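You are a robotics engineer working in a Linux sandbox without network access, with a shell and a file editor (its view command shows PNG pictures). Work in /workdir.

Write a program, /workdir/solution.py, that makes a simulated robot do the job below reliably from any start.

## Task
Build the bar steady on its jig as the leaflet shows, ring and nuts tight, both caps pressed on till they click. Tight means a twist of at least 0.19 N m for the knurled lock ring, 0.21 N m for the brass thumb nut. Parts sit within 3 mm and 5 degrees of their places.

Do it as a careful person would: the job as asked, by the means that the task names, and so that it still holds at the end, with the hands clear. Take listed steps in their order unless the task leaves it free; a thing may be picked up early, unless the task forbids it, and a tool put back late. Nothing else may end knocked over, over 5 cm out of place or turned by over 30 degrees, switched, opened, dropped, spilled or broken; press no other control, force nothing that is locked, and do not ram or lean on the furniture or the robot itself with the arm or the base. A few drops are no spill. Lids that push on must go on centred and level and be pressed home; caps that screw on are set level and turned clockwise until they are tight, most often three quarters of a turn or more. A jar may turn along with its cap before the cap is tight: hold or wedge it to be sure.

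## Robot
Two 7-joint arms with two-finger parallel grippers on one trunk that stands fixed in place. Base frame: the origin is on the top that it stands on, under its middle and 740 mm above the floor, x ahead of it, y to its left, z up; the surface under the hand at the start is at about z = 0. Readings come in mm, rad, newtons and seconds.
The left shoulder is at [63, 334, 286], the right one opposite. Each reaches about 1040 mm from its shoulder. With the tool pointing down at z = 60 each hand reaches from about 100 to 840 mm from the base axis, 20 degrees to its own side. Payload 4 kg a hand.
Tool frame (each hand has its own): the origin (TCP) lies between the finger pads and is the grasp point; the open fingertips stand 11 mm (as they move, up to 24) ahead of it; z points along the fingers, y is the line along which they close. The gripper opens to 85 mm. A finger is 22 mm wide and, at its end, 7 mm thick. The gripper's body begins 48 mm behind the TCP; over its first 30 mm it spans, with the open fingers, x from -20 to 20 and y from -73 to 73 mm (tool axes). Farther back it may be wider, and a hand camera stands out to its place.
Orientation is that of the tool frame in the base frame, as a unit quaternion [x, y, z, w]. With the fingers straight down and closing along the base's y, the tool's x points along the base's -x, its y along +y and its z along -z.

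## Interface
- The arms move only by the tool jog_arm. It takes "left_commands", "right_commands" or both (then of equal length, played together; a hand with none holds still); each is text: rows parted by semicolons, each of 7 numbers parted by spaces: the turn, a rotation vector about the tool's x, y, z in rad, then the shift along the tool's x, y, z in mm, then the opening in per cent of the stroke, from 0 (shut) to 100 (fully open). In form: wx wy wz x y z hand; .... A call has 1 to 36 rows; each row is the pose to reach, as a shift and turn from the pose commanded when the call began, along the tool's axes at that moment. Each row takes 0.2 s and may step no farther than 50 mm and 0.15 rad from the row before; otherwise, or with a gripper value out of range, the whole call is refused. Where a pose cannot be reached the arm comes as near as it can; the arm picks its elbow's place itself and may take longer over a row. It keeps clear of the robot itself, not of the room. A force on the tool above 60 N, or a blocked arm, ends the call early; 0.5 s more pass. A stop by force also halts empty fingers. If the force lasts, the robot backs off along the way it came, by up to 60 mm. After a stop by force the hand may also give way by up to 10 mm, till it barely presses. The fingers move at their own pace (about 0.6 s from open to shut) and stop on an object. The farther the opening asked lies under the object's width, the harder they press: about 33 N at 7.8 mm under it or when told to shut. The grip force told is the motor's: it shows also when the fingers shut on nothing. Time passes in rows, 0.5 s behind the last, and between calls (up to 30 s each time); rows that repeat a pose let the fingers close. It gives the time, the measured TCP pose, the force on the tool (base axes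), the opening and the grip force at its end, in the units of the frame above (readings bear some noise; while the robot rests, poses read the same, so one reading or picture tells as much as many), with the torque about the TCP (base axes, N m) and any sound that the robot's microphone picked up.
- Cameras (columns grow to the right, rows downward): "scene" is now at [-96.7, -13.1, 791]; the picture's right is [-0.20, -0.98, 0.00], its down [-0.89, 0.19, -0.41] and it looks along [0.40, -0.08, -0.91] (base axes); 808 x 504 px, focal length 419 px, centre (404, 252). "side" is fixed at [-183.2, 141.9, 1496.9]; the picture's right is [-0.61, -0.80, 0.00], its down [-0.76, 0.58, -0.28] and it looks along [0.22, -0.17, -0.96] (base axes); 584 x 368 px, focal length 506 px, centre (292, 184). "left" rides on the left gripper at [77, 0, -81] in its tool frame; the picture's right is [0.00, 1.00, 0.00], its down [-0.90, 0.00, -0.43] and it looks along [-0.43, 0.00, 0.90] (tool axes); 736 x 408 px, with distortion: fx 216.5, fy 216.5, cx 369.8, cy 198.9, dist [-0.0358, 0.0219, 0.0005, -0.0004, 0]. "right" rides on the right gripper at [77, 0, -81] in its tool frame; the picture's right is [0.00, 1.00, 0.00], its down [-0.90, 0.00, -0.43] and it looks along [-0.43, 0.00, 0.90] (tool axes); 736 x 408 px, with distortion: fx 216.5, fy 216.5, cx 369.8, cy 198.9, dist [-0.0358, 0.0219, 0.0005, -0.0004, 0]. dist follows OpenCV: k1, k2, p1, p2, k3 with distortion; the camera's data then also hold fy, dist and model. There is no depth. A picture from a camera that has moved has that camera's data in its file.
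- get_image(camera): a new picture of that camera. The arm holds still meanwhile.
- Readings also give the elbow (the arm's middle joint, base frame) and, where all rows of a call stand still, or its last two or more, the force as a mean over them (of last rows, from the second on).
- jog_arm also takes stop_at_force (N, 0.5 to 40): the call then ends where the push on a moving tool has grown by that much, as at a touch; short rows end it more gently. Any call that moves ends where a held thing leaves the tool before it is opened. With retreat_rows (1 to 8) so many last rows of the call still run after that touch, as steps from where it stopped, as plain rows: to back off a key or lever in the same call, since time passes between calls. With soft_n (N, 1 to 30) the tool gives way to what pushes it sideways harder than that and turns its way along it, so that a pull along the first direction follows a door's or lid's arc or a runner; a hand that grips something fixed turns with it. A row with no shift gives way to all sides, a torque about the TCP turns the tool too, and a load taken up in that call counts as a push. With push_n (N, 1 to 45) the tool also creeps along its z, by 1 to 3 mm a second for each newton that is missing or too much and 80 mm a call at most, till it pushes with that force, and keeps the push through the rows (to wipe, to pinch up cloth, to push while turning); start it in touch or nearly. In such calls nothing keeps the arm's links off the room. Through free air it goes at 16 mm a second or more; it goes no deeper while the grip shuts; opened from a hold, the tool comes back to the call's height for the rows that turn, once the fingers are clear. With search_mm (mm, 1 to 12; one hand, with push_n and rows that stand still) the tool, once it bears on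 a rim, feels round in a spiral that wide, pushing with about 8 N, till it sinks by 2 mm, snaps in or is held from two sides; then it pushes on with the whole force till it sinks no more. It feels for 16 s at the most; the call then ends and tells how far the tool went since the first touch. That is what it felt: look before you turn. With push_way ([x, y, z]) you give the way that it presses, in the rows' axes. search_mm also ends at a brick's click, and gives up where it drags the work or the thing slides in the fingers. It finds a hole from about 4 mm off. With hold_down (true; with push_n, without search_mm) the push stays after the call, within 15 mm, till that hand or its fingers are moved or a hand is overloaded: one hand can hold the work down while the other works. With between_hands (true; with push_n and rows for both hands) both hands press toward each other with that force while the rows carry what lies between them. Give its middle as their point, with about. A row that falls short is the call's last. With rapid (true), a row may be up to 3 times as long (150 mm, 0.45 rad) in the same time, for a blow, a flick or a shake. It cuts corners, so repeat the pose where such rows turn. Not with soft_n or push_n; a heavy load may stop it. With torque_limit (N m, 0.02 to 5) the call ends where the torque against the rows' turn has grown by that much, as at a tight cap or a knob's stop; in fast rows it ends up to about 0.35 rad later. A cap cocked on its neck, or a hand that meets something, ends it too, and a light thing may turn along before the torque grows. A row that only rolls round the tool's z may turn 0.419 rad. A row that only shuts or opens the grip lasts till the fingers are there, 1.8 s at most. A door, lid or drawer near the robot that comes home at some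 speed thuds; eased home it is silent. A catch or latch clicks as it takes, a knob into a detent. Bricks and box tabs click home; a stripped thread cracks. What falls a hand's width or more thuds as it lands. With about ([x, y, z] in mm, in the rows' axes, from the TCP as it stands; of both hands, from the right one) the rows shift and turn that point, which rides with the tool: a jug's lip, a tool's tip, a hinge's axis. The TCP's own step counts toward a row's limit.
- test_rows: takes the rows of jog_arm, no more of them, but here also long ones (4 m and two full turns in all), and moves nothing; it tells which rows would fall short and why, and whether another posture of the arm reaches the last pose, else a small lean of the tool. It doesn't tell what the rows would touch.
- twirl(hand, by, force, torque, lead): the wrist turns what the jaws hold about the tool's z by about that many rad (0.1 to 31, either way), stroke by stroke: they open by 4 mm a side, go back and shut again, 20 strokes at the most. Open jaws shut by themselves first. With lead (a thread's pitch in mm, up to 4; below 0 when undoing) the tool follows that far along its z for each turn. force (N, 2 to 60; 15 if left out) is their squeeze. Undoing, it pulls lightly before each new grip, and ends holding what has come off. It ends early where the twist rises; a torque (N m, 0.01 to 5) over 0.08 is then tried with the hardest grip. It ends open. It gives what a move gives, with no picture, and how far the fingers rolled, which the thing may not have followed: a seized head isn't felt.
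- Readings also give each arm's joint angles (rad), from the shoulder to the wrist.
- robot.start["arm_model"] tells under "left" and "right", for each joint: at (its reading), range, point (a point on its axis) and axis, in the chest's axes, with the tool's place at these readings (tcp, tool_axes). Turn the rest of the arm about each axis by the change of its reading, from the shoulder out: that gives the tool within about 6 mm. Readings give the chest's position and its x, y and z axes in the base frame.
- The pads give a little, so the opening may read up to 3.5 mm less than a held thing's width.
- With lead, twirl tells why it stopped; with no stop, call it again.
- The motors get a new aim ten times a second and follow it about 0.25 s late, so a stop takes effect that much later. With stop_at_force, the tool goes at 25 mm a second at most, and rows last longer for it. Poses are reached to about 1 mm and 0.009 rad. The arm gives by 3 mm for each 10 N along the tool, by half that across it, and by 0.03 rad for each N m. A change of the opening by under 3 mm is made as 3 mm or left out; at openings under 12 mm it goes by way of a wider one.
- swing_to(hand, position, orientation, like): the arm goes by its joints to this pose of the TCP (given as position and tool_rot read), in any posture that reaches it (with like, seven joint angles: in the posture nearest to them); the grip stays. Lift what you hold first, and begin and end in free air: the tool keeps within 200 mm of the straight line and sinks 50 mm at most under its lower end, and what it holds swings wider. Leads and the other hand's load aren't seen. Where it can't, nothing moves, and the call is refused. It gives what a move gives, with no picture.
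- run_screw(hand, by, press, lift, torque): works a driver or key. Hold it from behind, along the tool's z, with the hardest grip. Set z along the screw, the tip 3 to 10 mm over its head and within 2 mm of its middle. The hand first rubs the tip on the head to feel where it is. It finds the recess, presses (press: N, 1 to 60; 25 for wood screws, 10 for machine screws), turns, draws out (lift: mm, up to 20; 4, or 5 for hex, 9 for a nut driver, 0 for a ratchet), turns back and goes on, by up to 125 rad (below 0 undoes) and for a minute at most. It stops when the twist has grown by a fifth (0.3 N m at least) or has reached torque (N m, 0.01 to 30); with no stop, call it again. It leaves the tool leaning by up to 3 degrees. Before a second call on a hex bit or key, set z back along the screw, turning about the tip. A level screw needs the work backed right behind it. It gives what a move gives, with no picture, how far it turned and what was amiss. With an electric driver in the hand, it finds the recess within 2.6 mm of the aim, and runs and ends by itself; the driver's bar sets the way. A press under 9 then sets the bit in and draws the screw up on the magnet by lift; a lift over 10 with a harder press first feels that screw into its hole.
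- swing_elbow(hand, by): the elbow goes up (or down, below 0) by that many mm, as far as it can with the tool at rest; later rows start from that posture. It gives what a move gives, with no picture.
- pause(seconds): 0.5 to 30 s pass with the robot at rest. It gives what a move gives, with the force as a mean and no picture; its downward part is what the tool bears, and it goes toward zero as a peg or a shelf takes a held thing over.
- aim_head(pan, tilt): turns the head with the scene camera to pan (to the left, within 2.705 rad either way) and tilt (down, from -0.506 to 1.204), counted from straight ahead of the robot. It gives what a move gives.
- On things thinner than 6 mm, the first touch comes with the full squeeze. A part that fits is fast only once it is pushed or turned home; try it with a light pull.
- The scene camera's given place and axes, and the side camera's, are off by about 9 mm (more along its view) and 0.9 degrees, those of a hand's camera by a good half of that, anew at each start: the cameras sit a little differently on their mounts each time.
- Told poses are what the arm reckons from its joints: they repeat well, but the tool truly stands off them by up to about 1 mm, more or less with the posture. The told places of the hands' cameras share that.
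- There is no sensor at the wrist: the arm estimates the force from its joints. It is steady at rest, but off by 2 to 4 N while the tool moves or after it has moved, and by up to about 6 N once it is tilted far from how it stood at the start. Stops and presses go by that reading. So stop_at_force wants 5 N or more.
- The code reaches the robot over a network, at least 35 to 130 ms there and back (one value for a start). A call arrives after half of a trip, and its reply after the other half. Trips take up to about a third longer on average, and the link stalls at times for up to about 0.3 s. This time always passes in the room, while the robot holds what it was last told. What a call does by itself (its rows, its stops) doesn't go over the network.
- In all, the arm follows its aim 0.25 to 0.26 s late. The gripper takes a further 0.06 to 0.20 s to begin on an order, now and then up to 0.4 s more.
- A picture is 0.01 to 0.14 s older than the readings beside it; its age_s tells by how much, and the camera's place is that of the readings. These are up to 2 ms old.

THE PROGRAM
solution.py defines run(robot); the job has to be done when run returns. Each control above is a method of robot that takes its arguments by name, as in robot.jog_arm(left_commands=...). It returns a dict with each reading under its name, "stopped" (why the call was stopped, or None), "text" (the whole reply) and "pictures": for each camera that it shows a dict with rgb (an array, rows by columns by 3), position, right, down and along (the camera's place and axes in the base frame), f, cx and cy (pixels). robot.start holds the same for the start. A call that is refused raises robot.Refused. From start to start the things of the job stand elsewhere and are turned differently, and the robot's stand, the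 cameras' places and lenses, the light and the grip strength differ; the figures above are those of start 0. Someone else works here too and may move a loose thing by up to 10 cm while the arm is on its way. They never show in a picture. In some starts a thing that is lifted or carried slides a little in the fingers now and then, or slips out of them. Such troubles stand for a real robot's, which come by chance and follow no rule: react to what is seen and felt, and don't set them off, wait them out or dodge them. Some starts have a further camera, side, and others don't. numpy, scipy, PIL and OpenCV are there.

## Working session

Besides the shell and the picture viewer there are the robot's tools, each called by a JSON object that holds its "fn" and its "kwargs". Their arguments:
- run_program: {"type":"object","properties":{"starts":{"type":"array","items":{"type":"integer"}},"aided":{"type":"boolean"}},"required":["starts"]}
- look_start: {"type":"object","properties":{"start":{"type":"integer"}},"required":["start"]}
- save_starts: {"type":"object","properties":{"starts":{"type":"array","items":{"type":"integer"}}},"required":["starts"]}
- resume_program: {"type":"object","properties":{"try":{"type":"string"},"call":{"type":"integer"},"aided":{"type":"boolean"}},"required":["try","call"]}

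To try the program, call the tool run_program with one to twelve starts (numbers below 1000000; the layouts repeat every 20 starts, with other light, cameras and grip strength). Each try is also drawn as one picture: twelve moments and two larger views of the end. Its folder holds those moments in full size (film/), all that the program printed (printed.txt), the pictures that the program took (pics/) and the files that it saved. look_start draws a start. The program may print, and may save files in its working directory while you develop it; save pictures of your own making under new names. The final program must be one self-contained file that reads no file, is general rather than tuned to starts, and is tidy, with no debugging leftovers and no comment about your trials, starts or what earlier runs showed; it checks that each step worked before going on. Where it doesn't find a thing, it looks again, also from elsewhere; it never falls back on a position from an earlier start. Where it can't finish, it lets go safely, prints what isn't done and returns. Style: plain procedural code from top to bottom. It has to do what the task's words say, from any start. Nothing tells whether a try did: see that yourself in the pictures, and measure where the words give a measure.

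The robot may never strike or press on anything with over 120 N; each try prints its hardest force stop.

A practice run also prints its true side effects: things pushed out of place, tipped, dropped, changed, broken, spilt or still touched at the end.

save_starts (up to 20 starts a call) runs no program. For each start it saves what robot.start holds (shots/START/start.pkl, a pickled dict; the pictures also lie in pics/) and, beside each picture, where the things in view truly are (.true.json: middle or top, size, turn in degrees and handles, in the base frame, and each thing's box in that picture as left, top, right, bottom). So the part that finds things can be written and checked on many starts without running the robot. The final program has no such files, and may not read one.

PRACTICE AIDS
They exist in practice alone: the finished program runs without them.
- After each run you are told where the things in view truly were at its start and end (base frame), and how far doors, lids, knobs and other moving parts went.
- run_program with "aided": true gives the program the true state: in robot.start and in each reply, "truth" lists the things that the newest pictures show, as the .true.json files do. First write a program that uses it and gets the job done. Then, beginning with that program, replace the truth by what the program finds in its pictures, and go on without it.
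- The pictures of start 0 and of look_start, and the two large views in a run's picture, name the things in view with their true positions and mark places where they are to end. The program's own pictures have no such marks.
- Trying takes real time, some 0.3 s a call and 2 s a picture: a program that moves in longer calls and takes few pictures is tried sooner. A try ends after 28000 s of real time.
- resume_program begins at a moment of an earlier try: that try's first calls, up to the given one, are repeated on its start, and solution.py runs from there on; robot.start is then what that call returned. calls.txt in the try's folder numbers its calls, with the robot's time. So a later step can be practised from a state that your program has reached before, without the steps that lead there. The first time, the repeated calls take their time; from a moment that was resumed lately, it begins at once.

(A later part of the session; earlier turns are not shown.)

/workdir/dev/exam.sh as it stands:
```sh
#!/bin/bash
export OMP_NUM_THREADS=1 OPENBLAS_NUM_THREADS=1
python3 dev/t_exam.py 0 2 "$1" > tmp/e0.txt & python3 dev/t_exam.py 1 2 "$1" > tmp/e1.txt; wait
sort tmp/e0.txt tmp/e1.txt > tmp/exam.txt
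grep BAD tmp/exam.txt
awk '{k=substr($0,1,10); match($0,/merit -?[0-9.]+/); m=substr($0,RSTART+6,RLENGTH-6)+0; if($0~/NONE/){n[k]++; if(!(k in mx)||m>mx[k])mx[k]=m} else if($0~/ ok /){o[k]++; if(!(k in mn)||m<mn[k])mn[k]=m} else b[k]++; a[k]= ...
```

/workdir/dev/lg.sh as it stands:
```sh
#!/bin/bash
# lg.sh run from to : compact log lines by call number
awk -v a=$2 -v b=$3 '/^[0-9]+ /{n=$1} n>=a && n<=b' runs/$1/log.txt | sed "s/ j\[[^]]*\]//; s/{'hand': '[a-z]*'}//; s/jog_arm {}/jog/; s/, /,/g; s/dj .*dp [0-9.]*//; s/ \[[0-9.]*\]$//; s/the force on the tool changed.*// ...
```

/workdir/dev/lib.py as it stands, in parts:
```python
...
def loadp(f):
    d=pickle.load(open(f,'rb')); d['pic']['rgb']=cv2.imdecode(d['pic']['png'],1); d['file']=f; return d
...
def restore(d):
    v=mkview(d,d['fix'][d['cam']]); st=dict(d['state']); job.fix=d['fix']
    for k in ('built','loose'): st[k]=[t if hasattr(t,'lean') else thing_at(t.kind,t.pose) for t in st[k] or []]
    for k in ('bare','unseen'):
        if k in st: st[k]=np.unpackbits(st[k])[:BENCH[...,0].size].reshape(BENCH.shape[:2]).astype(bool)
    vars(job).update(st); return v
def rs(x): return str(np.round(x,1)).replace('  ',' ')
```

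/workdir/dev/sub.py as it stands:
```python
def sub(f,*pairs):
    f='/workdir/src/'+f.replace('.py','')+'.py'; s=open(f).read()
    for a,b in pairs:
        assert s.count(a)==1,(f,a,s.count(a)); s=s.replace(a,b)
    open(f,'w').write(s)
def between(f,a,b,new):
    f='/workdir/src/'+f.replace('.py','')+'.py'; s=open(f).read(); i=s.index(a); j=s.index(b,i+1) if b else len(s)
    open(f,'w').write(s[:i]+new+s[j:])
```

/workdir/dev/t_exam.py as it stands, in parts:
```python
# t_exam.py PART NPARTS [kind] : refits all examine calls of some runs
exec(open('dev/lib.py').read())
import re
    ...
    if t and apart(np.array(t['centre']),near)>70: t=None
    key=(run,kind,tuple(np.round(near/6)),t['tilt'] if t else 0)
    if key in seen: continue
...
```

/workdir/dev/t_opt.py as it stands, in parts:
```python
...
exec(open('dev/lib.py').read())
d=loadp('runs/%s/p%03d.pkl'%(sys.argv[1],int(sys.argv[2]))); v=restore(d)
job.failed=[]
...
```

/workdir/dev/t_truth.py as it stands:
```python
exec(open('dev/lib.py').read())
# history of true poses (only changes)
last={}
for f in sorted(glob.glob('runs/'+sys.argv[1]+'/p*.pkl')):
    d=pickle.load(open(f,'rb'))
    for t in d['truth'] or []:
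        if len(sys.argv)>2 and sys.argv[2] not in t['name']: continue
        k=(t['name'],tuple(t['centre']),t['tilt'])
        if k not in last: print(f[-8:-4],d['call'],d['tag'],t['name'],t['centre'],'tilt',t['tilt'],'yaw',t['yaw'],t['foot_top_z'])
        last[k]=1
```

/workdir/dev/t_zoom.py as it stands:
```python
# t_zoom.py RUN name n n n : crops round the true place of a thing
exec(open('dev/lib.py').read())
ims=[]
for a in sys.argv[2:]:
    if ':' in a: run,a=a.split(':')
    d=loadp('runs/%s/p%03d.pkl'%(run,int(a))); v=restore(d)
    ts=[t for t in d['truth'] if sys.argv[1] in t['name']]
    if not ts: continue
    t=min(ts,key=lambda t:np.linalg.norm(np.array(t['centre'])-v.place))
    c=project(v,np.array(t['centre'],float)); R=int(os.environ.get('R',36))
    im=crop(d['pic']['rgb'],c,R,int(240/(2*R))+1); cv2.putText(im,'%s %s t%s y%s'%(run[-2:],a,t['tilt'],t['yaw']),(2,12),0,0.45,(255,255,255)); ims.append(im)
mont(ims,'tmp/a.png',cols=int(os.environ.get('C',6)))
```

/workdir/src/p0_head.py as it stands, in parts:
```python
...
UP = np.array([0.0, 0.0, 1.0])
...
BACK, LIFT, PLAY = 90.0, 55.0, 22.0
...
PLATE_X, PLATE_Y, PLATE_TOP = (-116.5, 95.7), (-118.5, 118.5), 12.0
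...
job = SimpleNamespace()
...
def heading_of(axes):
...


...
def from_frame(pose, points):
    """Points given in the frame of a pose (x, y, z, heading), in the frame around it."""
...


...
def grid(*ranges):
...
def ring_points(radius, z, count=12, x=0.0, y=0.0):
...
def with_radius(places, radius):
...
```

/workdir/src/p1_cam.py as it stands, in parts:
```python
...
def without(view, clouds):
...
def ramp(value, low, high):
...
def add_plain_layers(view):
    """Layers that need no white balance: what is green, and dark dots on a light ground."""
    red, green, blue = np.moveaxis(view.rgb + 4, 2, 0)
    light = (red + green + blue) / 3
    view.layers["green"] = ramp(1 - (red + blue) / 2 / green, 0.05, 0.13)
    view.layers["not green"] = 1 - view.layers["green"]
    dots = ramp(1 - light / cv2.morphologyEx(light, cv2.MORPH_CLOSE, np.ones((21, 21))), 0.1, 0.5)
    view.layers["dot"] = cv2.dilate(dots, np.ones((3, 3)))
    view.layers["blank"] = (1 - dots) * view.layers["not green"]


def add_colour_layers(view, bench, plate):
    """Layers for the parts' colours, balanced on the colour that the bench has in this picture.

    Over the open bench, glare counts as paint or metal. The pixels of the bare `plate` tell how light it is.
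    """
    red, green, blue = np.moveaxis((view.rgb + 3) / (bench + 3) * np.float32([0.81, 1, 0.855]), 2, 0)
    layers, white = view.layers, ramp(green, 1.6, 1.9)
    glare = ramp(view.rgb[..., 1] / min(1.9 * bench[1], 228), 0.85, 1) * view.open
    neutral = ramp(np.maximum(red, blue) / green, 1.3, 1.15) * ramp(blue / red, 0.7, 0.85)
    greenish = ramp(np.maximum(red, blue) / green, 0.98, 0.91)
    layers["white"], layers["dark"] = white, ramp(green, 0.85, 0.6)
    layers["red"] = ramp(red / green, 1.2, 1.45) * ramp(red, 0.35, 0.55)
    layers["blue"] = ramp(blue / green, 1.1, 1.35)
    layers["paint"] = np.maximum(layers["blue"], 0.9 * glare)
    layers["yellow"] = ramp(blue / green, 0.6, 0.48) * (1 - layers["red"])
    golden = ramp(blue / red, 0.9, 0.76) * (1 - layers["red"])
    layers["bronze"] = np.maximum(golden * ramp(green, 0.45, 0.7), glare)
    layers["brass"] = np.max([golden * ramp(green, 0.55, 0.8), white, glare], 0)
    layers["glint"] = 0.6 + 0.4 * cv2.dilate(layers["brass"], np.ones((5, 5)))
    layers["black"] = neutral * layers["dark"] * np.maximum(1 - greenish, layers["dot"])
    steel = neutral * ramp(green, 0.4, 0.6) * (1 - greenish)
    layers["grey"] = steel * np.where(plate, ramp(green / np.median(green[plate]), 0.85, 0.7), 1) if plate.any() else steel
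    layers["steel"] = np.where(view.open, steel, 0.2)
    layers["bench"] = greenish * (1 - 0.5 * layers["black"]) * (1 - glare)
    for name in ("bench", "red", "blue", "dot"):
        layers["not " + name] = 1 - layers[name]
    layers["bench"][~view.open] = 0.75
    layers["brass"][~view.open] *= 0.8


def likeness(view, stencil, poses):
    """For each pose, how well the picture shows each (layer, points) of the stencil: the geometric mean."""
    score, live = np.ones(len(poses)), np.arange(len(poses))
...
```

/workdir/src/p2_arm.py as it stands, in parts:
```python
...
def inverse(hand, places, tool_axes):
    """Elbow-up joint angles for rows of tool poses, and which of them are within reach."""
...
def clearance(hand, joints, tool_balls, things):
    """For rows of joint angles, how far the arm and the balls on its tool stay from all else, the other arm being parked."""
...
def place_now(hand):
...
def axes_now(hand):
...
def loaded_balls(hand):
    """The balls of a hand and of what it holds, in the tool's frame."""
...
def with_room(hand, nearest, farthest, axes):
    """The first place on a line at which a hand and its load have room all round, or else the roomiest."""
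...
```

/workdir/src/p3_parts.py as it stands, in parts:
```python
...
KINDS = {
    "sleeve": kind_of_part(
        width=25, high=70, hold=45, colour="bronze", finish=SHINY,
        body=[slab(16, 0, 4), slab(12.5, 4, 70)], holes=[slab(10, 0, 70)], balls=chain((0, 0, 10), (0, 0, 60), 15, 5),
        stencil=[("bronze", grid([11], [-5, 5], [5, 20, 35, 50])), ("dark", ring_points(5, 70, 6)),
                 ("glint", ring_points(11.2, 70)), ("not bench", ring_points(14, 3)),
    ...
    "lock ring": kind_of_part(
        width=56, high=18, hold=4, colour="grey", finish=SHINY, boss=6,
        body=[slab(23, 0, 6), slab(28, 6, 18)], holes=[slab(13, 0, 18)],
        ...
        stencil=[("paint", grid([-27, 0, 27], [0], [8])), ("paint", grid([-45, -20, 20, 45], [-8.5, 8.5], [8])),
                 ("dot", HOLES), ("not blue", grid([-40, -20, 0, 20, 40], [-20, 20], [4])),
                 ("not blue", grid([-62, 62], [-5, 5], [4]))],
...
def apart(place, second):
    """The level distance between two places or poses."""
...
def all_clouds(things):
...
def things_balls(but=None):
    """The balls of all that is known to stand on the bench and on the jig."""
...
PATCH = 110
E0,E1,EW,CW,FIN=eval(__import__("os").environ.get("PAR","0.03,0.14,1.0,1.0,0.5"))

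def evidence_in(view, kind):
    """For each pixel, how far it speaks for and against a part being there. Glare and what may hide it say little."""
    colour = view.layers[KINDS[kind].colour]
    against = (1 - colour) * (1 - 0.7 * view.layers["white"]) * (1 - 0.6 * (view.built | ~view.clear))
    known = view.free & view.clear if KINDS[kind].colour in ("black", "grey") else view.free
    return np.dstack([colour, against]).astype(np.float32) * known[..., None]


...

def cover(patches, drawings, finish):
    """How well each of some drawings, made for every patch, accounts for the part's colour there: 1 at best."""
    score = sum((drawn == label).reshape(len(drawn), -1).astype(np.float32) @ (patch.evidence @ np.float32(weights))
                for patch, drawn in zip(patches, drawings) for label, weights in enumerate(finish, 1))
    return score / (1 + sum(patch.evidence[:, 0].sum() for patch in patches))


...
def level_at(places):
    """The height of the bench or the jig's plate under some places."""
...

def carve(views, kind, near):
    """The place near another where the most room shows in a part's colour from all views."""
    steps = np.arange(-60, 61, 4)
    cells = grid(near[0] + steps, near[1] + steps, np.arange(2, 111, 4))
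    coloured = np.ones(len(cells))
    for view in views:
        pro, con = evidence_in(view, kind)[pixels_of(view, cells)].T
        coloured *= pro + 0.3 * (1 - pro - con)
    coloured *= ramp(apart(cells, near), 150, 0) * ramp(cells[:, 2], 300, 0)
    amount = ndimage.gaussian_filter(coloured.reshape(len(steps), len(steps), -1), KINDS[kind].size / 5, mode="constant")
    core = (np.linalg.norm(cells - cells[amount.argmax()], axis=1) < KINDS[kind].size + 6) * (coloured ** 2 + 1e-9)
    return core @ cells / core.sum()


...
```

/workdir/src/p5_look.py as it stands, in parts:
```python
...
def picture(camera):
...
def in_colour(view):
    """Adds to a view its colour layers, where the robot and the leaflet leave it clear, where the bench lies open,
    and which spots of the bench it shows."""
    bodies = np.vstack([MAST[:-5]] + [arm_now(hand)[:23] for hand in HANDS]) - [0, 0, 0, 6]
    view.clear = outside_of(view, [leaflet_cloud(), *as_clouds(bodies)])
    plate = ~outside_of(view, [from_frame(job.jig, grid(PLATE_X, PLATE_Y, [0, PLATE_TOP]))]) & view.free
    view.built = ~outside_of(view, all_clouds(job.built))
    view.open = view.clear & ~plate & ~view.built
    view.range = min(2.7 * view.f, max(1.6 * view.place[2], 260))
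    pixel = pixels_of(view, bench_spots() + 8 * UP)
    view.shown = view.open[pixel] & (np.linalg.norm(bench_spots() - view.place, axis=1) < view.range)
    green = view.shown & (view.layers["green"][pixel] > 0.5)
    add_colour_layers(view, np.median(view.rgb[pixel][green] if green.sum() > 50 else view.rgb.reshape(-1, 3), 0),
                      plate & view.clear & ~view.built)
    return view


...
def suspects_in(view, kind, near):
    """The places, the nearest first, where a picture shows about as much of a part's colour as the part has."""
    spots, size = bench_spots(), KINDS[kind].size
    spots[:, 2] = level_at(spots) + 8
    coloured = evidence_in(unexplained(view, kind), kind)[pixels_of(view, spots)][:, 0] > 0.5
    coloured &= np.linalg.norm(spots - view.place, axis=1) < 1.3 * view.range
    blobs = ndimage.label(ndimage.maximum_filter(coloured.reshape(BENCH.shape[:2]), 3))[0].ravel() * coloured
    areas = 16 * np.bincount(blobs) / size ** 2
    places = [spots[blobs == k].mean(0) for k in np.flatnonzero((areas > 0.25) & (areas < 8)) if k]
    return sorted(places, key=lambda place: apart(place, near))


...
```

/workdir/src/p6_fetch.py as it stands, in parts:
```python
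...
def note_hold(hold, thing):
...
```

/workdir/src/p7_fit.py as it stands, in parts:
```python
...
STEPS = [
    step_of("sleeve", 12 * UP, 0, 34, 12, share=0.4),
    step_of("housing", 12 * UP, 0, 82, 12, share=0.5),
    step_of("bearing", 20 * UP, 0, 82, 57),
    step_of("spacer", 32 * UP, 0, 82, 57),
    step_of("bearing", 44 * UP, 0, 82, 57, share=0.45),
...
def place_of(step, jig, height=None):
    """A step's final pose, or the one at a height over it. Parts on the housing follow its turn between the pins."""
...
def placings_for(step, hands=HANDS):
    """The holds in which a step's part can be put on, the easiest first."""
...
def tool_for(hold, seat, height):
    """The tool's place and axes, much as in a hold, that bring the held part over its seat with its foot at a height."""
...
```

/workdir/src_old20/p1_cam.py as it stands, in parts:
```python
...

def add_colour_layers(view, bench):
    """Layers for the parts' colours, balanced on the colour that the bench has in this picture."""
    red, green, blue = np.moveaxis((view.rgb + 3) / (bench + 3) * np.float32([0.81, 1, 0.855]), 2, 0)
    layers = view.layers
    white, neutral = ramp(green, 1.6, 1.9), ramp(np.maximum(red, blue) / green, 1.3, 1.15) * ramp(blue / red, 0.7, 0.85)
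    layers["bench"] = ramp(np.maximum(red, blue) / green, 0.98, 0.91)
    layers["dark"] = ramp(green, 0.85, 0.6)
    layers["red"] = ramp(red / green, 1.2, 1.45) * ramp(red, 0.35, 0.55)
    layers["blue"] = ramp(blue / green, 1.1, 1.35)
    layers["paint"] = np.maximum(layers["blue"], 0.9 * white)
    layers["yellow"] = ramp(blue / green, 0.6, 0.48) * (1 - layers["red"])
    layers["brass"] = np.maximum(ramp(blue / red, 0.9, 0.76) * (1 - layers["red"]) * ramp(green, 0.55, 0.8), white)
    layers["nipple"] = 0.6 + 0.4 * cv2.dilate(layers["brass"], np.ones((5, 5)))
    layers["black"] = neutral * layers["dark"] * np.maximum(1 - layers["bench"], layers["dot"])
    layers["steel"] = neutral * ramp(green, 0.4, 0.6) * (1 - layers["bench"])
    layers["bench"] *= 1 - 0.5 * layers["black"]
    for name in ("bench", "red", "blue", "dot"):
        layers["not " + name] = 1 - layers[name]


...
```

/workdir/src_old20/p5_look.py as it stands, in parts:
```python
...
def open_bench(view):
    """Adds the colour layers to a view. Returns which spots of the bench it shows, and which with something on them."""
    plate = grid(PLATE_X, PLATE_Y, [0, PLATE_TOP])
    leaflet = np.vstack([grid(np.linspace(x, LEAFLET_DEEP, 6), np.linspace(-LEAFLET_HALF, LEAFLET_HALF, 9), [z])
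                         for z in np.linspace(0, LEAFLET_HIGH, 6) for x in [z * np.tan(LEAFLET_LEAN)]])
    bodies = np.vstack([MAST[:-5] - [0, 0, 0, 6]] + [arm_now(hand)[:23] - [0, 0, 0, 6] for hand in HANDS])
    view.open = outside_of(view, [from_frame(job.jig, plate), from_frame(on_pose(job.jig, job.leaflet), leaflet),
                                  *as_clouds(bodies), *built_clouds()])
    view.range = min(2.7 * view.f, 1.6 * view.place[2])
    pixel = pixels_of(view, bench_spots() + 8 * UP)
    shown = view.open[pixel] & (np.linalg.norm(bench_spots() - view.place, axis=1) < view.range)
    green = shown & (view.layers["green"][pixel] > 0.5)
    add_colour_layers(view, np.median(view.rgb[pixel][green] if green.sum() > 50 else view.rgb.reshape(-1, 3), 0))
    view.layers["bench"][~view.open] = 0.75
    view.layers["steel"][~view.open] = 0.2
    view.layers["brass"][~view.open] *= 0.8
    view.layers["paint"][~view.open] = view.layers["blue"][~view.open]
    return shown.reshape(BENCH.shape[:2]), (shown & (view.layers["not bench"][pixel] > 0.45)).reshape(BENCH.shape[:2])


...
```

```bash
cd /workdir; grep '^lock\|^nut\|^spacer' tmp/exam.txt | awk '{printf "%s | ", $0; if(NR%2==0) print ""}' | sed 's/  */ /g'; R=36 C=6 python3 dev/t_zoom.py "thumb" 024_start27:62 63 64; grep -n 'p06[234] ' runs/024_start27/log.txt | cut -c1-100;  grep 'examine nut' runs/024_start27/log.txt | grep '##'
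```

```text
lock ring 02420 75 merit 0.27 err 9.8 lean 180 true 180 z 21 BAD 3s | lock ring 02420 78 merit 0.21 NONE | 
lock ring 02420 81 merit 0.37 err 0.9 lean 180 true 180 z 21 ok 3s | lock ring 02420 84 merit 0.70 err 1.0 lean 180 true 180 z 9 ok 3s | 
lock ring 02420 87 merit 0.77 err 1.3 lean 0 true 0 z 9 ok 3s | lock ring 02422 78 merit 0.39 err 2.1 lean 0 true 5 z 23 ok 3s | 
lock ring 02422 81 merit 0.46 err 2.2 lean 0 true 5 z 23 ok 3s | lock ring 02422 84 merit 0.46 err 0.6 lean 91 true 90 z 28 ok 3s | 
lock ring 02422 88 merit 0.75 err 0.5 lean 0 true 0 z 9 ok 3s | lock ring 02424 162 merit 0.20 NONE | 
lock ring 02424 165 merit 0.29 NONE | lock ring 02424 170 merit 0.48 err 1.3 lean 180 true 169 z 26 ok 3s | 
lock ring 02424 173 merit 0.68 err 0.3 lean 180 true 180 z 9 ok 3s | lock ring 02424 176 merit 0.80 err 0.6 lean 0 true 0 z 9 ok 3s | 
lock ring 02426 74 merit 0.66 err 0.5 lean 22 true 21 z 17 ok 3s | lock ring 02428 104 merit 0.49 err 1.3 lean 26 true 24 z 29 ok 3s | 
lock ring 02428 108 merit 0.53 err 0.4 lean 26 true 25 z 30 ok 3s | lock ring 02428 112 merit 0.51 err 0.3 lean 16 true 17 z 27 ok 3s | 
lock ring 02430 86 merit 0.28 NONE | lock ring 02430 90 merit 0.17 err 25.1 lean 70 true 0 z 21 BAD 3s | 
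lock ring 02430 93 merit 0.25 NONE | lock ring 02430 97 merit 0.25 NONE | 
lock ring 02430 100 merit 0.38 NONE | lock ring 02430 104 merit 0.27 NONE | 
lock ring 02430 108 merit 0.27 NONE | lock ring 02430 111 merit 0.17 NONE | 
lock ring 02430 118 merit 0.31 NONE | lock ring 02430 121 merit 0.11 NONE | 
lock ring 02430 125 merit 0.31 NONE | lock ring 02430 128 merit 0.27 err 0.2 lean 0 true 0 z 21 ok 3s | 
lock ring 02430 131 merit 0.26 NONE | lock ring 02430 135 merit -0.05 NONE | 
lock ring 02430 140 merit 0.59 NONE | lock ring 02430 142 merit 0.28 NONE | 
lock ring 02430 145 merit 0.38 NONE | nut 02210 66 merit 0.85 err 0.4 lean 0 true 0 z 38 ok 3s | 
nut 02210 71 merit 0.25 NONE | nut 02210 74 merit 0.81 err 0.8 lean 0 true 0 z 8 ok 3s | 
nut 02210 81 merit 0.78 err 0.5 lean 0 true 0 z 38 ok 3s | nut 02210 85 merit 0.86 err 0.6 lean 0 true 0 z 38 ok 3s | 
nut 02421 52 merit 0.73 err 0.4 lean 130 true 130 z 37 ok 3s | nut 02421 55 merit 0.74 err 0.6 lean 89 true 90 z 14 ok 3s | 
nut 02421 58 merit 0.82 err 0.5 lean 0 true 0 z 8 ok 3s | nut 02423 54 merit 0.74 err 1.2 lean 0 true 0 z 70 ok 3s | 
nut 02425 48 merit 0.77 err 1.1 lean 54 true 52 z 24 ok 3s | nut 02427 53 merit 0.79 err 0.8 lean 0 true 0 z 20 ok 2s | 
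nut 02427 62 merit 0.79 err 4.0 lean 0 true 180 z 28 BAD 2s | nut 02427 65 merit 0.76 err 0.4 lean 90 true 90 z 14 ok 2s | 
nut 02427 68 merit 0.82 err 1.3 lean 0 true 0 z 8 ok 2s | nut 02429 67 merit 0.60 err 1.6 lean 127 true 125 z 16 ok 2s | 
nut 02429 78 merit 0.75 err 1.1 lean 89 true 90 z 14 ok 3s | nut 02429 81 merit 0.79 err 1.9 lean 0 true 0 z 8 ok 2s | 
nut 02431 61 merit 0.75 err 0.4 lean 89 true 90 z 14 ok 2s | nut 02431 67 merit 0.72 err 0.4 lean 92 true 90 z 14 ok 3s | 
spacer 02212 41 merit 0.54 err 2.2 lean 16 true 13 z 61 ok 2s | spacer 02212 45 merit 0.66 err 1.7 lean 19 true 13 z 61 ok 3s | 
spacer 02212 49 merit 0.61 err 1.1 lean 15 true 13 z 61 ok 2s | spacer 02212 53 merit 0.56 err 0.8 lean 13 true 13 z 61 ok 3s | 
spacer 02212 57 merit 0.55 err 1.1 lean 13 true 13 z 61 ok 2s | spacer 02212 61 merit 0.64 err 2.1 lean 32 true 28 z 61 ok 3s | 
spacer 02212 65 merit 0.70 err 1.6 lean 30 true 28 z 61 ok 2s | spacer 02212 69 merit 0.58 err 2.4 lean 34 true 28 z 61 ok 3s | 
spacer 02212 73 merit 0.60 err 1.0 lean 29 true 28 z 61 ok 3s | spacer 02212 77 merit 0.60 err 0.6 lean 29 true 28 z 61 ok 3s | 
spacer 02212 81 merit 0.54 err 2.1 lean 33 true 28 z 61 ok 3s | spacer 02420 57 merit 0.63 err 0.8 lean 18 true 18 z 25 ok 2s | 
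spacer 02422 55 merit 0.72 err 0.7 lean 16 true 17 z 24 ok 2s | spacer 02424 60 merit 0.16 NONE | 
spacer 02424 64 merit 0.18 NONE | spacer 02424 67 merit 0.13 NONE | 
spacer 02424 71 merit 0.19 err 27.4 lean 31 true 0 z 38 BAD 2s | spacer 02424 74 merit -0.27 NONE | 
spacer 02424 78 merit 0.27 NONE | spacer 02424 85 merit 0.17 NONE | 
spacer 02424 88 merit 0.17 NONE | spacer 02424 92 merit 0.25 NONE | 
spacer 02424 97 merit -0.28 NONE | spacer 02424 101 merit -0.08 NONE | 
spacer 02424 104 merit 0.23 NONE | spacer 02424 107 merit 0.10 NONE | 
spacer 02424 111 merit 0.25 NONE | spacer 02424 114 merit 0.17 NONE | 
spacer 02424 117 merit 0.17 err 4.9 lean 65 true 0 z 38 BAD 2s | spacer 02424 121 merit 0.10 err 11.4 lean 85 true 0 z 38 BAD 2s | 
spacer 02424 125 merit 0.34 NONE | spacer 02424 129 merit -0.34 NONE | 
spacer 02424 132 merit 0.16 NONE | spacer 02424 135 merit 0.17 NONE | 
spacer 02424 139 merit 0.23 NONE | spacer 02424 144 merit 0.35 NONE | 
spacer 02428 83 merit 0.69 err 1.3 lean 0 true 0 z 28 ok 2s | spacer 02430 52 merit 0.76 err 1.0 lean 0 true 0 z 18 ok 2s | 
412:310 get_image {'camera': 'left'} p062 examine nut  [0.8]
414:312 get_image {'camera': 'left'} p063 examine nut  [0.8]
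416:314 get_image {'camera': 'left'} p064 examine nut  [1.0]
## examine nut near=[ 322.52 -186.95   20.  ] pose=[ 326.99 -184.75   12.    -56.04] lean=0.0 merit=0.88
## examine nut near=[ 232.33 -183.99   20.  ] pose=[ 239.47 -178.26   35.68   83.45] lean=180.0 merit=0.78
## examine nut near=[316.13 114.94  13.97] pose=[316.93 104.77  20.96 112.3 ] lean=131.62 merit=0.64
## examine nut near=[316.13 114.94  13.97] pose=[306.76 110.04   0.   -60.32] lean=0.0 merit=0.89
```

```bash
cd /workdir; cat > /tmp/q.py <<'E'
exec(open('dev/lib.py').read())
def edge_layers(view):
    sh=cv2.GaussianBlur(np.log(view.rgb+15),(0,0),0.7)
    slope=np.hypot(*[np.abs(np.gradient(sh,axis=a)).max(2) for a in (0,1)])
    view.layers['smooth']=ramp(slope,S1,S0)*view.layers['not blue']*view.layers['not green']
    view.layers['edge']=cv2.dilate(ramp(slope,E0_,E1_),np.ones((K,K)))
ST=[('edge',ring_points(13.4,18,16)),('smooth',ring_points(18.3,18,16)),('edge',ring_points(27.9,16,24))]
cases=[]
for run,ns in (('024_start20',[74,75,76,77,81,82,83]),('024_start22',[77,78,79,80,81,82,83]),('024_start24',[161,162,163,164,168,169,170,171,172]),('024_start28',[103,104,105,106,107,111]),('024_start30',[85,86,87,88,89,90,91,92,96,107,117]),('024_start26',[66,67,69,70,78,79])):
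    for n in ns:
        if not os.path.exists('runs/%s/p%03d.pkl'%(run,n)): continue
        d=loadp('runs/%s/p%03d.pkl'%(run,n))
        if hasattr(job,'arms'): del job.arms
        v=in_colour(restore(d)); t=[t for t in d['truth'] if 'knurled' in t['name']]
        v=without(v,all_clouds(job.built))
        cases.append((run,n,d['cam'],v,t[0] if t else None,job.jig.copy()))
for S0,S1,E0_,E1_,K in ((0.02,0.06,0.02,0.08,3),(0.03,0.09,0.02,0.08,3),(0.03,0.09,0.03,0.12,3),(0.03,0.09,0.03,0.12,5)):
    out=[]
    for run,n,cam,v,t,jig in cases:
        edge_layers(v)
        P=from_frame(jig,grid(np.arange(-130,110,3),np.arange(-132,133,3),[14])); P=np.column_stack([P,0*P[:,0]])
        s=likeness(v,ST,P)
        if t is None: out.append('%s/%d -/%.2f'%(run[-2:],n,s.max())); continue
        near=apart(P,np.array(t['centre']))<14
        out.append('%s/%d%s %.2f/%.2f'%(run[-2:],n,cam[0],s[near].max() if near.any() else -1,s[~near].max()))
    print(S0,S1,E0_,E1_,K,' | '.join(out))
E
python3 /tmp/q.py
```

```text
0.02 0.06 0.02 0.08 3 20/74l 0.89/0.77 | 20/75l 0.86/0.74 | 20/76l 0.87/0.68 | 20/77l 0.83/0.67 | 20/81l 0.79/0.63 | 20/82l 0.80/0.68 | 20/83l 0.84/0.73 | 22/77l 0.90/0.67 | 22/78l 0.67/0.60 | 22/79l 0.94/0.65 | 22/80l 0.85/0.61 | 22/81l 0.83/0.56 | 22/82l 0.96/0.68 | 22/83l 0.86/0.65 | 24/161r 0.87/0.68 | 24/162r 0.00/0.62 | 24/163r 0.69/0.73 | 24/164r 0.00/0.55 | 24/168r 0.86/0.72 | 24/169s 0.78/0.70 | 24/170l 0.82/0.65 | 24/171l 0.88/0.66 | 24/172l 0.79/0.68 | 28/103r 0.75/0.56 | 28/104l 0.51/0.63 | 28/105l 0.75/0.57 | 28/106l 0.71/0.69 | 28/107l 0.75/0.60 | 28/111r 0.92/0.61 | 30/85l 0.95/0.64 | 30/86l 0.95/0.72 | 30/87l 0.95/0.62 | 30/88l 0.85/0.65 | 30/89l 0.89/0.66 | 30/90l 0.89/0.68 | 30/91l 0.86/0.67 | 30/92l 0.80/0.63 | 30/96s 0.95/0.80 | 30/107s 0.94/0.79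 | 30/117s 0.94/0.71 | 26/66l -1.00/0.61 | 26/67r -1.00/0.59 | 26/69r -1.00/0.77 | 26/70r -1.00/0.60 | 26/78r -1.00/0.00 | 26/79r 0.00/0.65
0.03 0.09 0.02 0.08 3 20/74l 0.94/0.80 | 20/75l 0.88/0.76 | 20/76l 0.88/0.73 | 20/77l 0.83/0.71 | 20/81l 0.81/0.64 | 20/82l 0.80/0.70 | 20/83l 0.84/0.76 | 22/77l 0.91/0.72 | 22/78l 0.68/0.62 | 22/79l 0.95/0.69 | 22/80l 0.85/0.62 | 22/81l 0.84/0.58 | 22/82l 0.97/0.70 | 22/83l 0.86/0.67 | 24/161r 0.89/0.75 | 24/162r 0.00/0.62 | 24/163r 0.74/0.80 | 24/164r 0.00/0.55 | 24/168r 0.87/0.76 | 24/169s 0.88/0.79 | 24/170l 0.82/0.68 | 24/171l 0.90/0.71 | 24/172l 0.80/0.70 | 28/103r 0.76/0.58 | 28/104l 0.52/0.65 | 28/105l 0.75/0.57 | 28/106l 0.75/0.71 | 28/107l 0.75/0.61 | 28/111r 0.93/0.63 | 30/85l 0.95/0.69 | 30/86l 0.98/0.74 | 30/87l 0.96/0.66 | 30/88l 0.85/0.68 | 30/89l 0.89/0.68 | 30/90l 0.89/0.71 | 30/91l 0.87/0.70 | 30/92l 0.80/0.65 | 30/96s 0.99/0.90 | 30/107s 0.99/0.88 | 30/117s 0.95/0.78 | 26/66l -1.00/0.62 | 26/67r -1.00/0.60 | 26/69r -1.00/0.81 | 26/70r -1.00/0.60 | 26/78r -1.00/0.00 | 26/79r 0.00/0.72
0.03 0.09 0.03 0.12 3 20/74l 0.88/0.78 | 20/75l 0.83/0.71 | 20/76l 0.82/0.65 | 20/77l 0.74/0.61 | 20/81l 0.74/0.57 | 20/82l 0.68/0.60 | 20/83l 0.74/0.67 | 22/77l 0.83/0.62 | 22/78l 0.59/0.55 | 22/79l 0.88/0.65 | 22/80l 0.74/0.57 | 22/81l 0.73/0.52 | 22/82l 0.90/0.66 | 22/83l 0.75/0.63 | 24/161r 0.84/0.67 | 24/162r 0.00/0.58 | 24/163r 0.68/0.72 | 24/164r 0.00/0.53 | 24/168r 0.81/0.67 | 24/169s 0.84/0.76 | 24/170l 0.75/0.59 | 24/171l 0.85/0.66 | 24/172l 0.74/0.62 | 28/103r 0.69/0.56 | 28/104l 0.46/0.61 | 28/105l 0.68/0.53 | 28/106l 0.68/0.64 | 28/107l 0.71/0.59 | 28/111r 0.89/0.60 | 30/85l 0.89/0.60 | 30/86l 0.94/0.69 | 30/87l 0.93/0.60 | 30/88l 0.75/0.61 | 30/89l 0.81/0.65 | 30/90l 0.79/0.61 | 30/91l 0.79/0.70 | 30/92l 0.71/0.64 | 30/96s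 0.96/0.85 | 30/107s 0.96/0.84 | 30/117s 0.91/0.73 | 26/66l -1.00/0.60 | 26/67r -1.00/0.59 | 26/69r -1.00/0.79 | 26/70r -1.00/0.55 | 26/78r -1.00/0.00 | 26/79r 0.00/0.60
0.03 0.09 0.03 0.12 5 20/74l 0.93/0.81 | 20/75l 0.91/0.79 | 20/76l 0.91/0.77 | 20/77l 0.83/0.72 | 20/81l 0.83/0.63 | 20/82l 0.77/0.72 | 20/83l 0.86/0.78 | 22/77l 0.87/0.74 | 22/78l 0.70/0.59 | 22/79l 0.90/0.72 | 22/80l 0.80/0.62 | 22/81l 0.80/0.59 | 22/82l 0.96/0.69 | 22/83l 0.81/0.68 | 24/161r 0.93/0.75 | 24/162r 0.00/0.66 | 24/163r 0.75/0.77 | 24/164r 0.00/0.59 | 24/168r 0.84/0.79 | 24/169s 0.88/0.81 | 24/170l 0.86/0.69 | 24/171l 0.95/0.77 | 24/172l 0.81/0.71 | 28/103r 0.72/0.60 | 28/104l 0.55/0.69 | 28/105l 0.75/0.62 | 28/106l 0.74/0.73 | 28/107l 0.74/0.65 | 28/111r 0.91/0.69 | 30/85l 0.91/0.69 | 30/86l 0.94/0.79 | 30/87l 0.95/0.71 | 30/88l 0.88/0.72 | 30/89l 0.85/0.73 | 30/90l 0.85/0.74 | 30/91l 0.82/0.70 | 30/92l 0.76/0.66 | 30/96s 0.98/0.90 | 30/107s 0.98/0.90 | 30/117s 0.95/0.82 | 26/66l -1.00/0.67 | 26/67r -1.00/0.64 | 26/69r -1.00/0.82 | 26/70r -1.00/0.67 | 26/78r -1.00/0.00 | 26/79r 0.00/0.68
```

```bash
cd /workdir; python3 - <<'E'
exec(open('dev/sub.py').read())
sub('p1_cam',
('''def add_colour_layers(view, bench, plate):
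    """Layers for the parts' colours, balanced on the colour that the bench has in this picture.

    Over the open bench, glare counts as paint or metal. The pixels of the bare `plate` tell how light it is.
    """
''','''def add_colour_layers(view, bench):
    """Layers for the parts' colours, balanced on the colour that the bench has in this picture.

    Over the open bench, glare counts as paint or metal.
    """
'''),
('''    steel = neutral * ramp(green, 0.4, 0.6) * (1 - greenish)
    layers["grey"] = steel * np.where(plate, ramp(green / np.median(green[plate]), 0.85, 0.7), 1) if plate.any() else steel
    layers["steel"] = np.where(view.open, steel, 0.2)
''','''    layers["steel"] = np.where(view.open, neutral * ramp(green, 0.4, 0.6) * (1 - greenish), 0.2)
'''),
('''    layers["brass"][~view.open] *= 0.8
''','''    layers["brass"][~view.open] *= 0.8
    slope = np.hypot(*np.abs(np.gradient(cv2.GaussianBlur(np.log(view.rgb + 15), (0, 0), 0.7), axis=(0, 1))).max(3))
    layers["edge"] = cv2.dilate(ramp(slope, 0.02, 0.08), np.ones((3, 3)))
    layers["smooth"] = ramp(slope, 0.06, 0.02) * layers["not blue"] * layers["not green"] * ~view.built
'''))
sub('p5_look',
('''    add_colour_layers(view, np.median(view.rgb[pixel][green] if green.sum() > 50 else view.rgb.reshape(-1, 3), 0),
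                      plate & view.clear & ~view.built)
''','''    add_colour_layers(view, np.median(view.rgb[pixel][green] if green.sum() > 50 else view.rgb.reshape(-1, 3), 0))
'''),
('''    return sorted(places, key=lambda place: apart(place, near))
''','''    if kind == "lock ring":
        spots = spots[spots[:, 2] > PLATE_TOP]
        alike = like_the_ring([view], spots)
        places += [spots[alike.argmax()]] * bool(alike.max() > 0.72)
    return sorted(places, key=lambda place: apart(place, near))
'''))
sub('p3_parts',
('colour="grey"','colour="steel"'),
('''    known = view.free & view.clear if KINDS[kind].colour in ("black", "grey") else view.free
''','''    known = view.free & {"black": view.clear, "steel": view.open}.get(KINDS[kind].colour, True)
'''),
('''def carve(views, kind, near):
    """The place near another where the most room shows in a part's colour from all views."""
    steps = np.arange(-60, 61, 4)
    cells = grid(near[0] + steps, near[1] + steps, np.arange(2, 111, 4))
''','''def like_the_ring(views, middles):
    """How far the edges round some places are those of the lock ring, which has the colour of the plate."""
    stencil = [("edge", ring_points(13.4, 9, 16)), ("smooth", ring_points(18.3, 9, 16)), ("edge", ring_points(27.9, 7, 24))]
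    return np.mean([likeness(view, stencil, with_radius(middles, 0)) for view in views], 0)


def carve(views, kind, near):
    """The place near another where the most room shows in a part's colour from all views."""
    steps = np.arange(-60, 61, 4)
    cells = grid(near[0] + steps, near[1] + steps, np.arange(2, 111, 4))
    if kind == "lock ring" and level_at(near):
        return cells[like_the_ring(views, cells).argmax()]
'''),
('''def cover(patches, drawings, finish):
    """How well each of some drawings, made for every patch, accounts for the part's colour there: 1 at best."""
''','''def cover(patches, drawings, finish):
    """How well each of some drawings, made for every patch, accounts for the part's colour there: 1 at best."""
'''),
('''    return score / (1 + sum(patch.evidence[:, 0].sum() for patch in patches))
''','''    return (score + PRI*PA*len(patches)) / (PA*len(patches) + sum(patch.evidence[:, 0].sum() for patch in patches))
'''),
('E0,E1,EW,CW,FIN=eval(__import__("os").environ.get("PAR","0.03,0.14,1.0,1.0,0.5"))','E0,E1,EW,CW,FIN,PRI,PA=eval(__import__("os").environ.get("PAR","0.03,0.14,1.0,1.0,0.5,0.4,300"))'))
s=open('dev/t_exam.py').read()
s=s.replace("    key=(run","    if kind=='lock ring' and t and level_at(np.array(t['centre'])): near=np.array(t['centre'])+[5,-6,0]\n    key=(run")
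open('dev/t_exam.py','w').write(s)
E
time dev/exam.sh lock;  grep '^lock' tmp/exam.txt | awk '{printf "%s | ", $0; if(NR%2==0) print ""}' | sed 's/  */ /g; s/lock ring//g'
```

```text
lock ring  ok 16 min 0.41 bad 0 none 18 max 0.7
 02420 75 merit 0.45 err 0.8 lean 180 true 180 z 21 ok 3s |  02420 78 merit 0.21 NONE | 
 02420 84 merit 0.68 err 0.9 lean 180 true 180 z 9 ok 3s |  02420 87 merit 0.74 err 1.1 lean 0 true 0 z 9 ok 3s | 
 02422 78 merit 0.51 err 2.1 lean 0 true 5 z 23 ok 3s |  02422 81 merit 0.53 err 2.3 lean 0 true 5 z 23 ok 3s | 
 02422 84 merit 0.44 err 0.6 lean 92 true 90 z 28 ok 3s |  02422 88 merit 0.73 err 0.5 lean 0 true 0 z 9 ok 3s | 
 02424 162 merit 0.39 NONE |  02424 165 merit 0.29 NONE | 
 02424 170 merit 0.45 err 1.4 lean 180 true 169 z 26 ok 3s |  02424 173 merit 0.66 err 0.3 lean 180 true 180 z 9 ok 3s | 
 02424 176 merit 0.77 err 0.6 lean 0 true 0 z 9 ok 3s |  02426 74 merit 0.67 err 0.8 lean 21 true 21 z 17 ok 3s | 
 02428 104 merit 0.48 err 1.4 lean 26 true 24 z 29 ok 3s |  02428 108 merit 0.50 err 0.4 lean 26 true 25 z 30 ok 3s | 
 02428 112 merit 0.50 err 0.5 lean 17 true 17 z 27 ok 3s |  02430 86 merit 0.70 NONE | 
 02430 90 merit 0.44 err 0.3 lean 0 true 0 z 21 ok 3s |  02430 93 merit 0.40 NONE | 
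 02430 97 merit 0.66 NONE |  02430 100 merit 0.34 NONE | 
 02430 104 merit 0.27 NONE |  02430 108 merit 0.66 NONE | 
 02430 111 merit 0.30 NONE |  02430 118 merit 0.42 NONE | 
 02430 121 merit 0.30 NONE |  02430 125 merit 0.33 NONE | 
 02430 128 merit 0.41 err 0.3 lean 0 true 0 z 21 ok 3s |  02430 131 merit 0.42 NONE | 
 02430 135 merit 0.16 NONE |  02430 140 merit 0.54 NONE | 
 02430 142 merit 0.67 NONE |  02430 145 merit 0.41 NONE | 
real	0m52.656s
user	1m39.042s
sys	0m4.729s
```

```bash
cd /workdir; grep -n 'passed its limit' runs/02[24]*/log.txt | grep -v '!!' | cut -c1-220; n=$(grep 'passed its limit' runs/024_start21/log.txt | head -1 | cut -d' ' -f1); dev/lg.sh 024_start21 $((n-8)) $((n+3)) 170; grep -h REFUSED runs/02[24]*/log.txt | sed "s/{'hand.*}//" | cut -c1-260; grep -A3 "^$n " runs/024_start21/calls.txt | cut -c1-400
```

```text
runs/024_start21/log.txt:213:163 swing_to {'hand': 'right'} r t312.7 [274.5, -128.8, 103.7] F[2.6, -8.0, 3.7] M[-0.05, 0.11, 0.1] w25.2 g34 j[ 0.86  0.32  0.05  2.31  0.11  0.49 -0.35] dj 0.11 dp 57.5 {'stopped': 'stoppe
155 test_rows {} every row is in reach
156 jog r t301.1 [325.9,-396.5,114.3] F[-0.6,1.7,1.0] M[-0.23,-0.05,0.14] w46.8 g0
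157 jog_arm {'stop_at_force': 7} r t304.7 [325.9,-395.9,45.6] F[0.7,0.2,1.8] M[-0.03,0.09,0.06] w46.8 g0
158 jog_arm {'stop_at_force': 7} r t305.8 [326.1,-396.2,39.1] F[1.1,1.3,2.2] M[-0.16,0.19,0.16] w46.8 g0
159 jog r t307.0 [325.8,-396.3,39.5] F[0.4,2.1,3.2] M[-0.26,0.06,0.07] w25.2 g34
160 get_image {'camera': 'right'} p038 pick_up  link
## grip link shift=0.06 share=0.92
161 jog r t308.1 [325.8,-396.2,95.3] F[0.2,1.6,-2.2] M[-0.14,0.11,0.07] w25.2 g33
162 swing_to  r t311.7 [277.2,-123.6,102.8] F[37.3,-40.8,5.2] M[-0.52,-0.71,0.1] w25.2 g34 
163 swing_to  r t312.7 [274.5,-128.8,103.7] F[2.6,-8.0,3.7] M[-0.05,0.11,0.1] w25.2 g34  {'stopped': 'stopped (right hand): the force on the tool passed its limit at 66 N
!! do_step: the right arm was stopped on its way: stopped (right hand): the force on the tool passed its limit at 66 N (the readings are from after the stop); the command
>> set_down  
164 swing_to  r t314.2 [318.4,-77.2,121.7] F[-1.6,1.3,-1.6] M[-0.16,-0.18,-0.09] w25.2 g34  {'stops so far': '1,the hardest at 66 N'}
165 swing_to  r t317.0 [50.0,164.1,79.4] F[3.1,-0.8,-0.9] M[0.24,0.27,0.05] w25.2 g34  {'stops so far': '1,the hardest at 66 N'}
166 jog r t317.8 [50.0,163.6,50.7] F[1.1,1.9,-0.2] M[-0.15,0.2,0.09] w25.2 g34 {'stops so far': '1,the hardest at 66 N'}
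418 swing_to REFUSED  it found no way there; nothing moved
71 swing_to REFUSED  it found no way there; nothing moved
73 swing_to REFUSED  it found no way there; nothing moved
163 312.7 s swing_to
164 314.2 s swing_to
165 317.0 s swing_to
166 317.8 s jog_arm
```

```bash
cd /workdir; cat > /tmp/q.py <<'E'
exec(open('dev/lib.py').read())
d=loadp('runs/024_start21/p038.pkl'); v=restore(d)
print(job.jig,[(t.kind,rs(t.pose),t.lean) for t in job.loose if t.kind=='link' or apart(t.pose,job.jig)<150],[(t.kind,rs(t.pose)) for t in job.built])
th=min([t for t in job.loose if t.kind=='link'],key=lambda t:apart(t.pose,place_now('right')))
hold=SimpleNamespace(hand='right',heading=heading_of(axes_now('right')),tilt=0)
note_hold(hold,th)
P=placings_for(STEPS[7],['right']); 
for h in P: print(h.heading,h.cost)
j0=inverse('right',(place_now('right')+55*UP)[None],axes_now('right')[None])[0]
print('start',clearance('right',j0,loaded_balls('right'),things_balls()))
step=STEPS[7]; seat=place_of(step,job.jig,step.seat); hold=P[0]
a=tool_for(hold, seat, step.entry + 25)[0]; p=with_room('right',a, hold.place + BACK * UP, hold.axes); print(a,p)
j1=inverse('right',p[None],hold.axes[None])[0]; print('end',clearance('right',j1,loaded_balls('right'),things_balls()),j1)
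j=np.array([[0.86,0.32,0.05,2.31,0.11,0.49,-0.35]]); print('hit',clearance('right',j,loaded_balls('right'),things_balls()))
E
python3 /tmp/q.py; grep '^16[12] ' runs/024_start21/log.txt; python3 dev/t_truth.py 024_start21 link | tail -12 | cut -c1-130
```

```text
[ 261.65 -104.96    0.2    -0.14] [('link', '[ 325.9 -396.1  15.   3.9]', 0.0), ('link', '[ 321.6 -339.5  15.   4.3]', 0.0)] [('sleeve', '[ 261.7 -105.  12.2  -0.1]'), ('housing', '[ 261.7 -105.  12.2  0.1]'), ('link', '[331.6 -64.4 22.2 90.1]')]
390.07151339185407 2.6156160689269274
210.07151339185407 3.421544553301275
start [56.01]
[191.54 -64.67  85.5 ] [191.54 -64.67  85.5 ]
end [24.6] [[ 1.11  0.38  0.    2.3   0.    0.46 -0.58]]
hit [-4.6]
161 jog_arm {} r t308.1 [325.8, -396.2, 95.3] F[0.2, 1.6, -2.2] M[-0.14, 0.11, 0.07] w25.2 g33 j[-0.24  0.32  0.    2.36  0.    0.46  0.31] [1.4]
162 swing_to {'hand': 'right'} r t311.7 [277.2, -123.6, 102.8] F[37.3, -40.8, 5.2] M[-0.52, -0.71, 0.1] w25.2 g34 j[ 0.84  0.34  0.03  2.27  0.09  0.54 -0.32] dj 0.09 dp 24.6 [5.0]
p028 95 pick_up  link short link [330.0, -454.0, 19.0] tilt 0 yaw 4.0 [15.0, 23.0]
p029 101 look_round link  short link [335.0, -147.0, 29.0] tilt 15 yaw 95.0 [11.0, 47.0]
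p033 134 come_close  link short link [338.0, 90.0, 4.0] tilt 0 yaw 90.0 [0.0, 8.0]
p034 141 pick_up  link short link [337.0, 90.0, 4.0] tilt 0 yaw 90.0 [0.0, 8.0]
p035 145 measure right short link [331.0, -65.0, 56.0] tilt 0 yaw 90.0 [52.0, 61.0]
p036 151 check link right short link [332.0, -64.0, 26.0] tilt 0 yaw 90.0 [22.0, 30.0]
p038 160 pick_up  link short link [326.0, -396.0, 19.0] tilt 0 yaw 4.0 [15.0, 23.0]
p039 172 come_close  link short link [51.0, 163.0, 4.0] tilt 0 yaw 30.0 [0.0, 8.0]
p040 179 pick_up  link short link [50.0, 163.0, 4.0] tilt 0 yaw 30.0 [0.0, 8.0]
p041 183 measure right short link [191.0, -65.0, 57.0] tilt 0 yaw 30.0 [52.0, 61.0]
p042 189 check link right short link [192.0, -64.0, 26.0] tilt 0 yaw 30.0 [22.0, 30.0]
p064 358 come_close  red cap short link [191.0, -64.0, 26.0] tilt 0 yaw 30.0 [22.0, 30.0]
```

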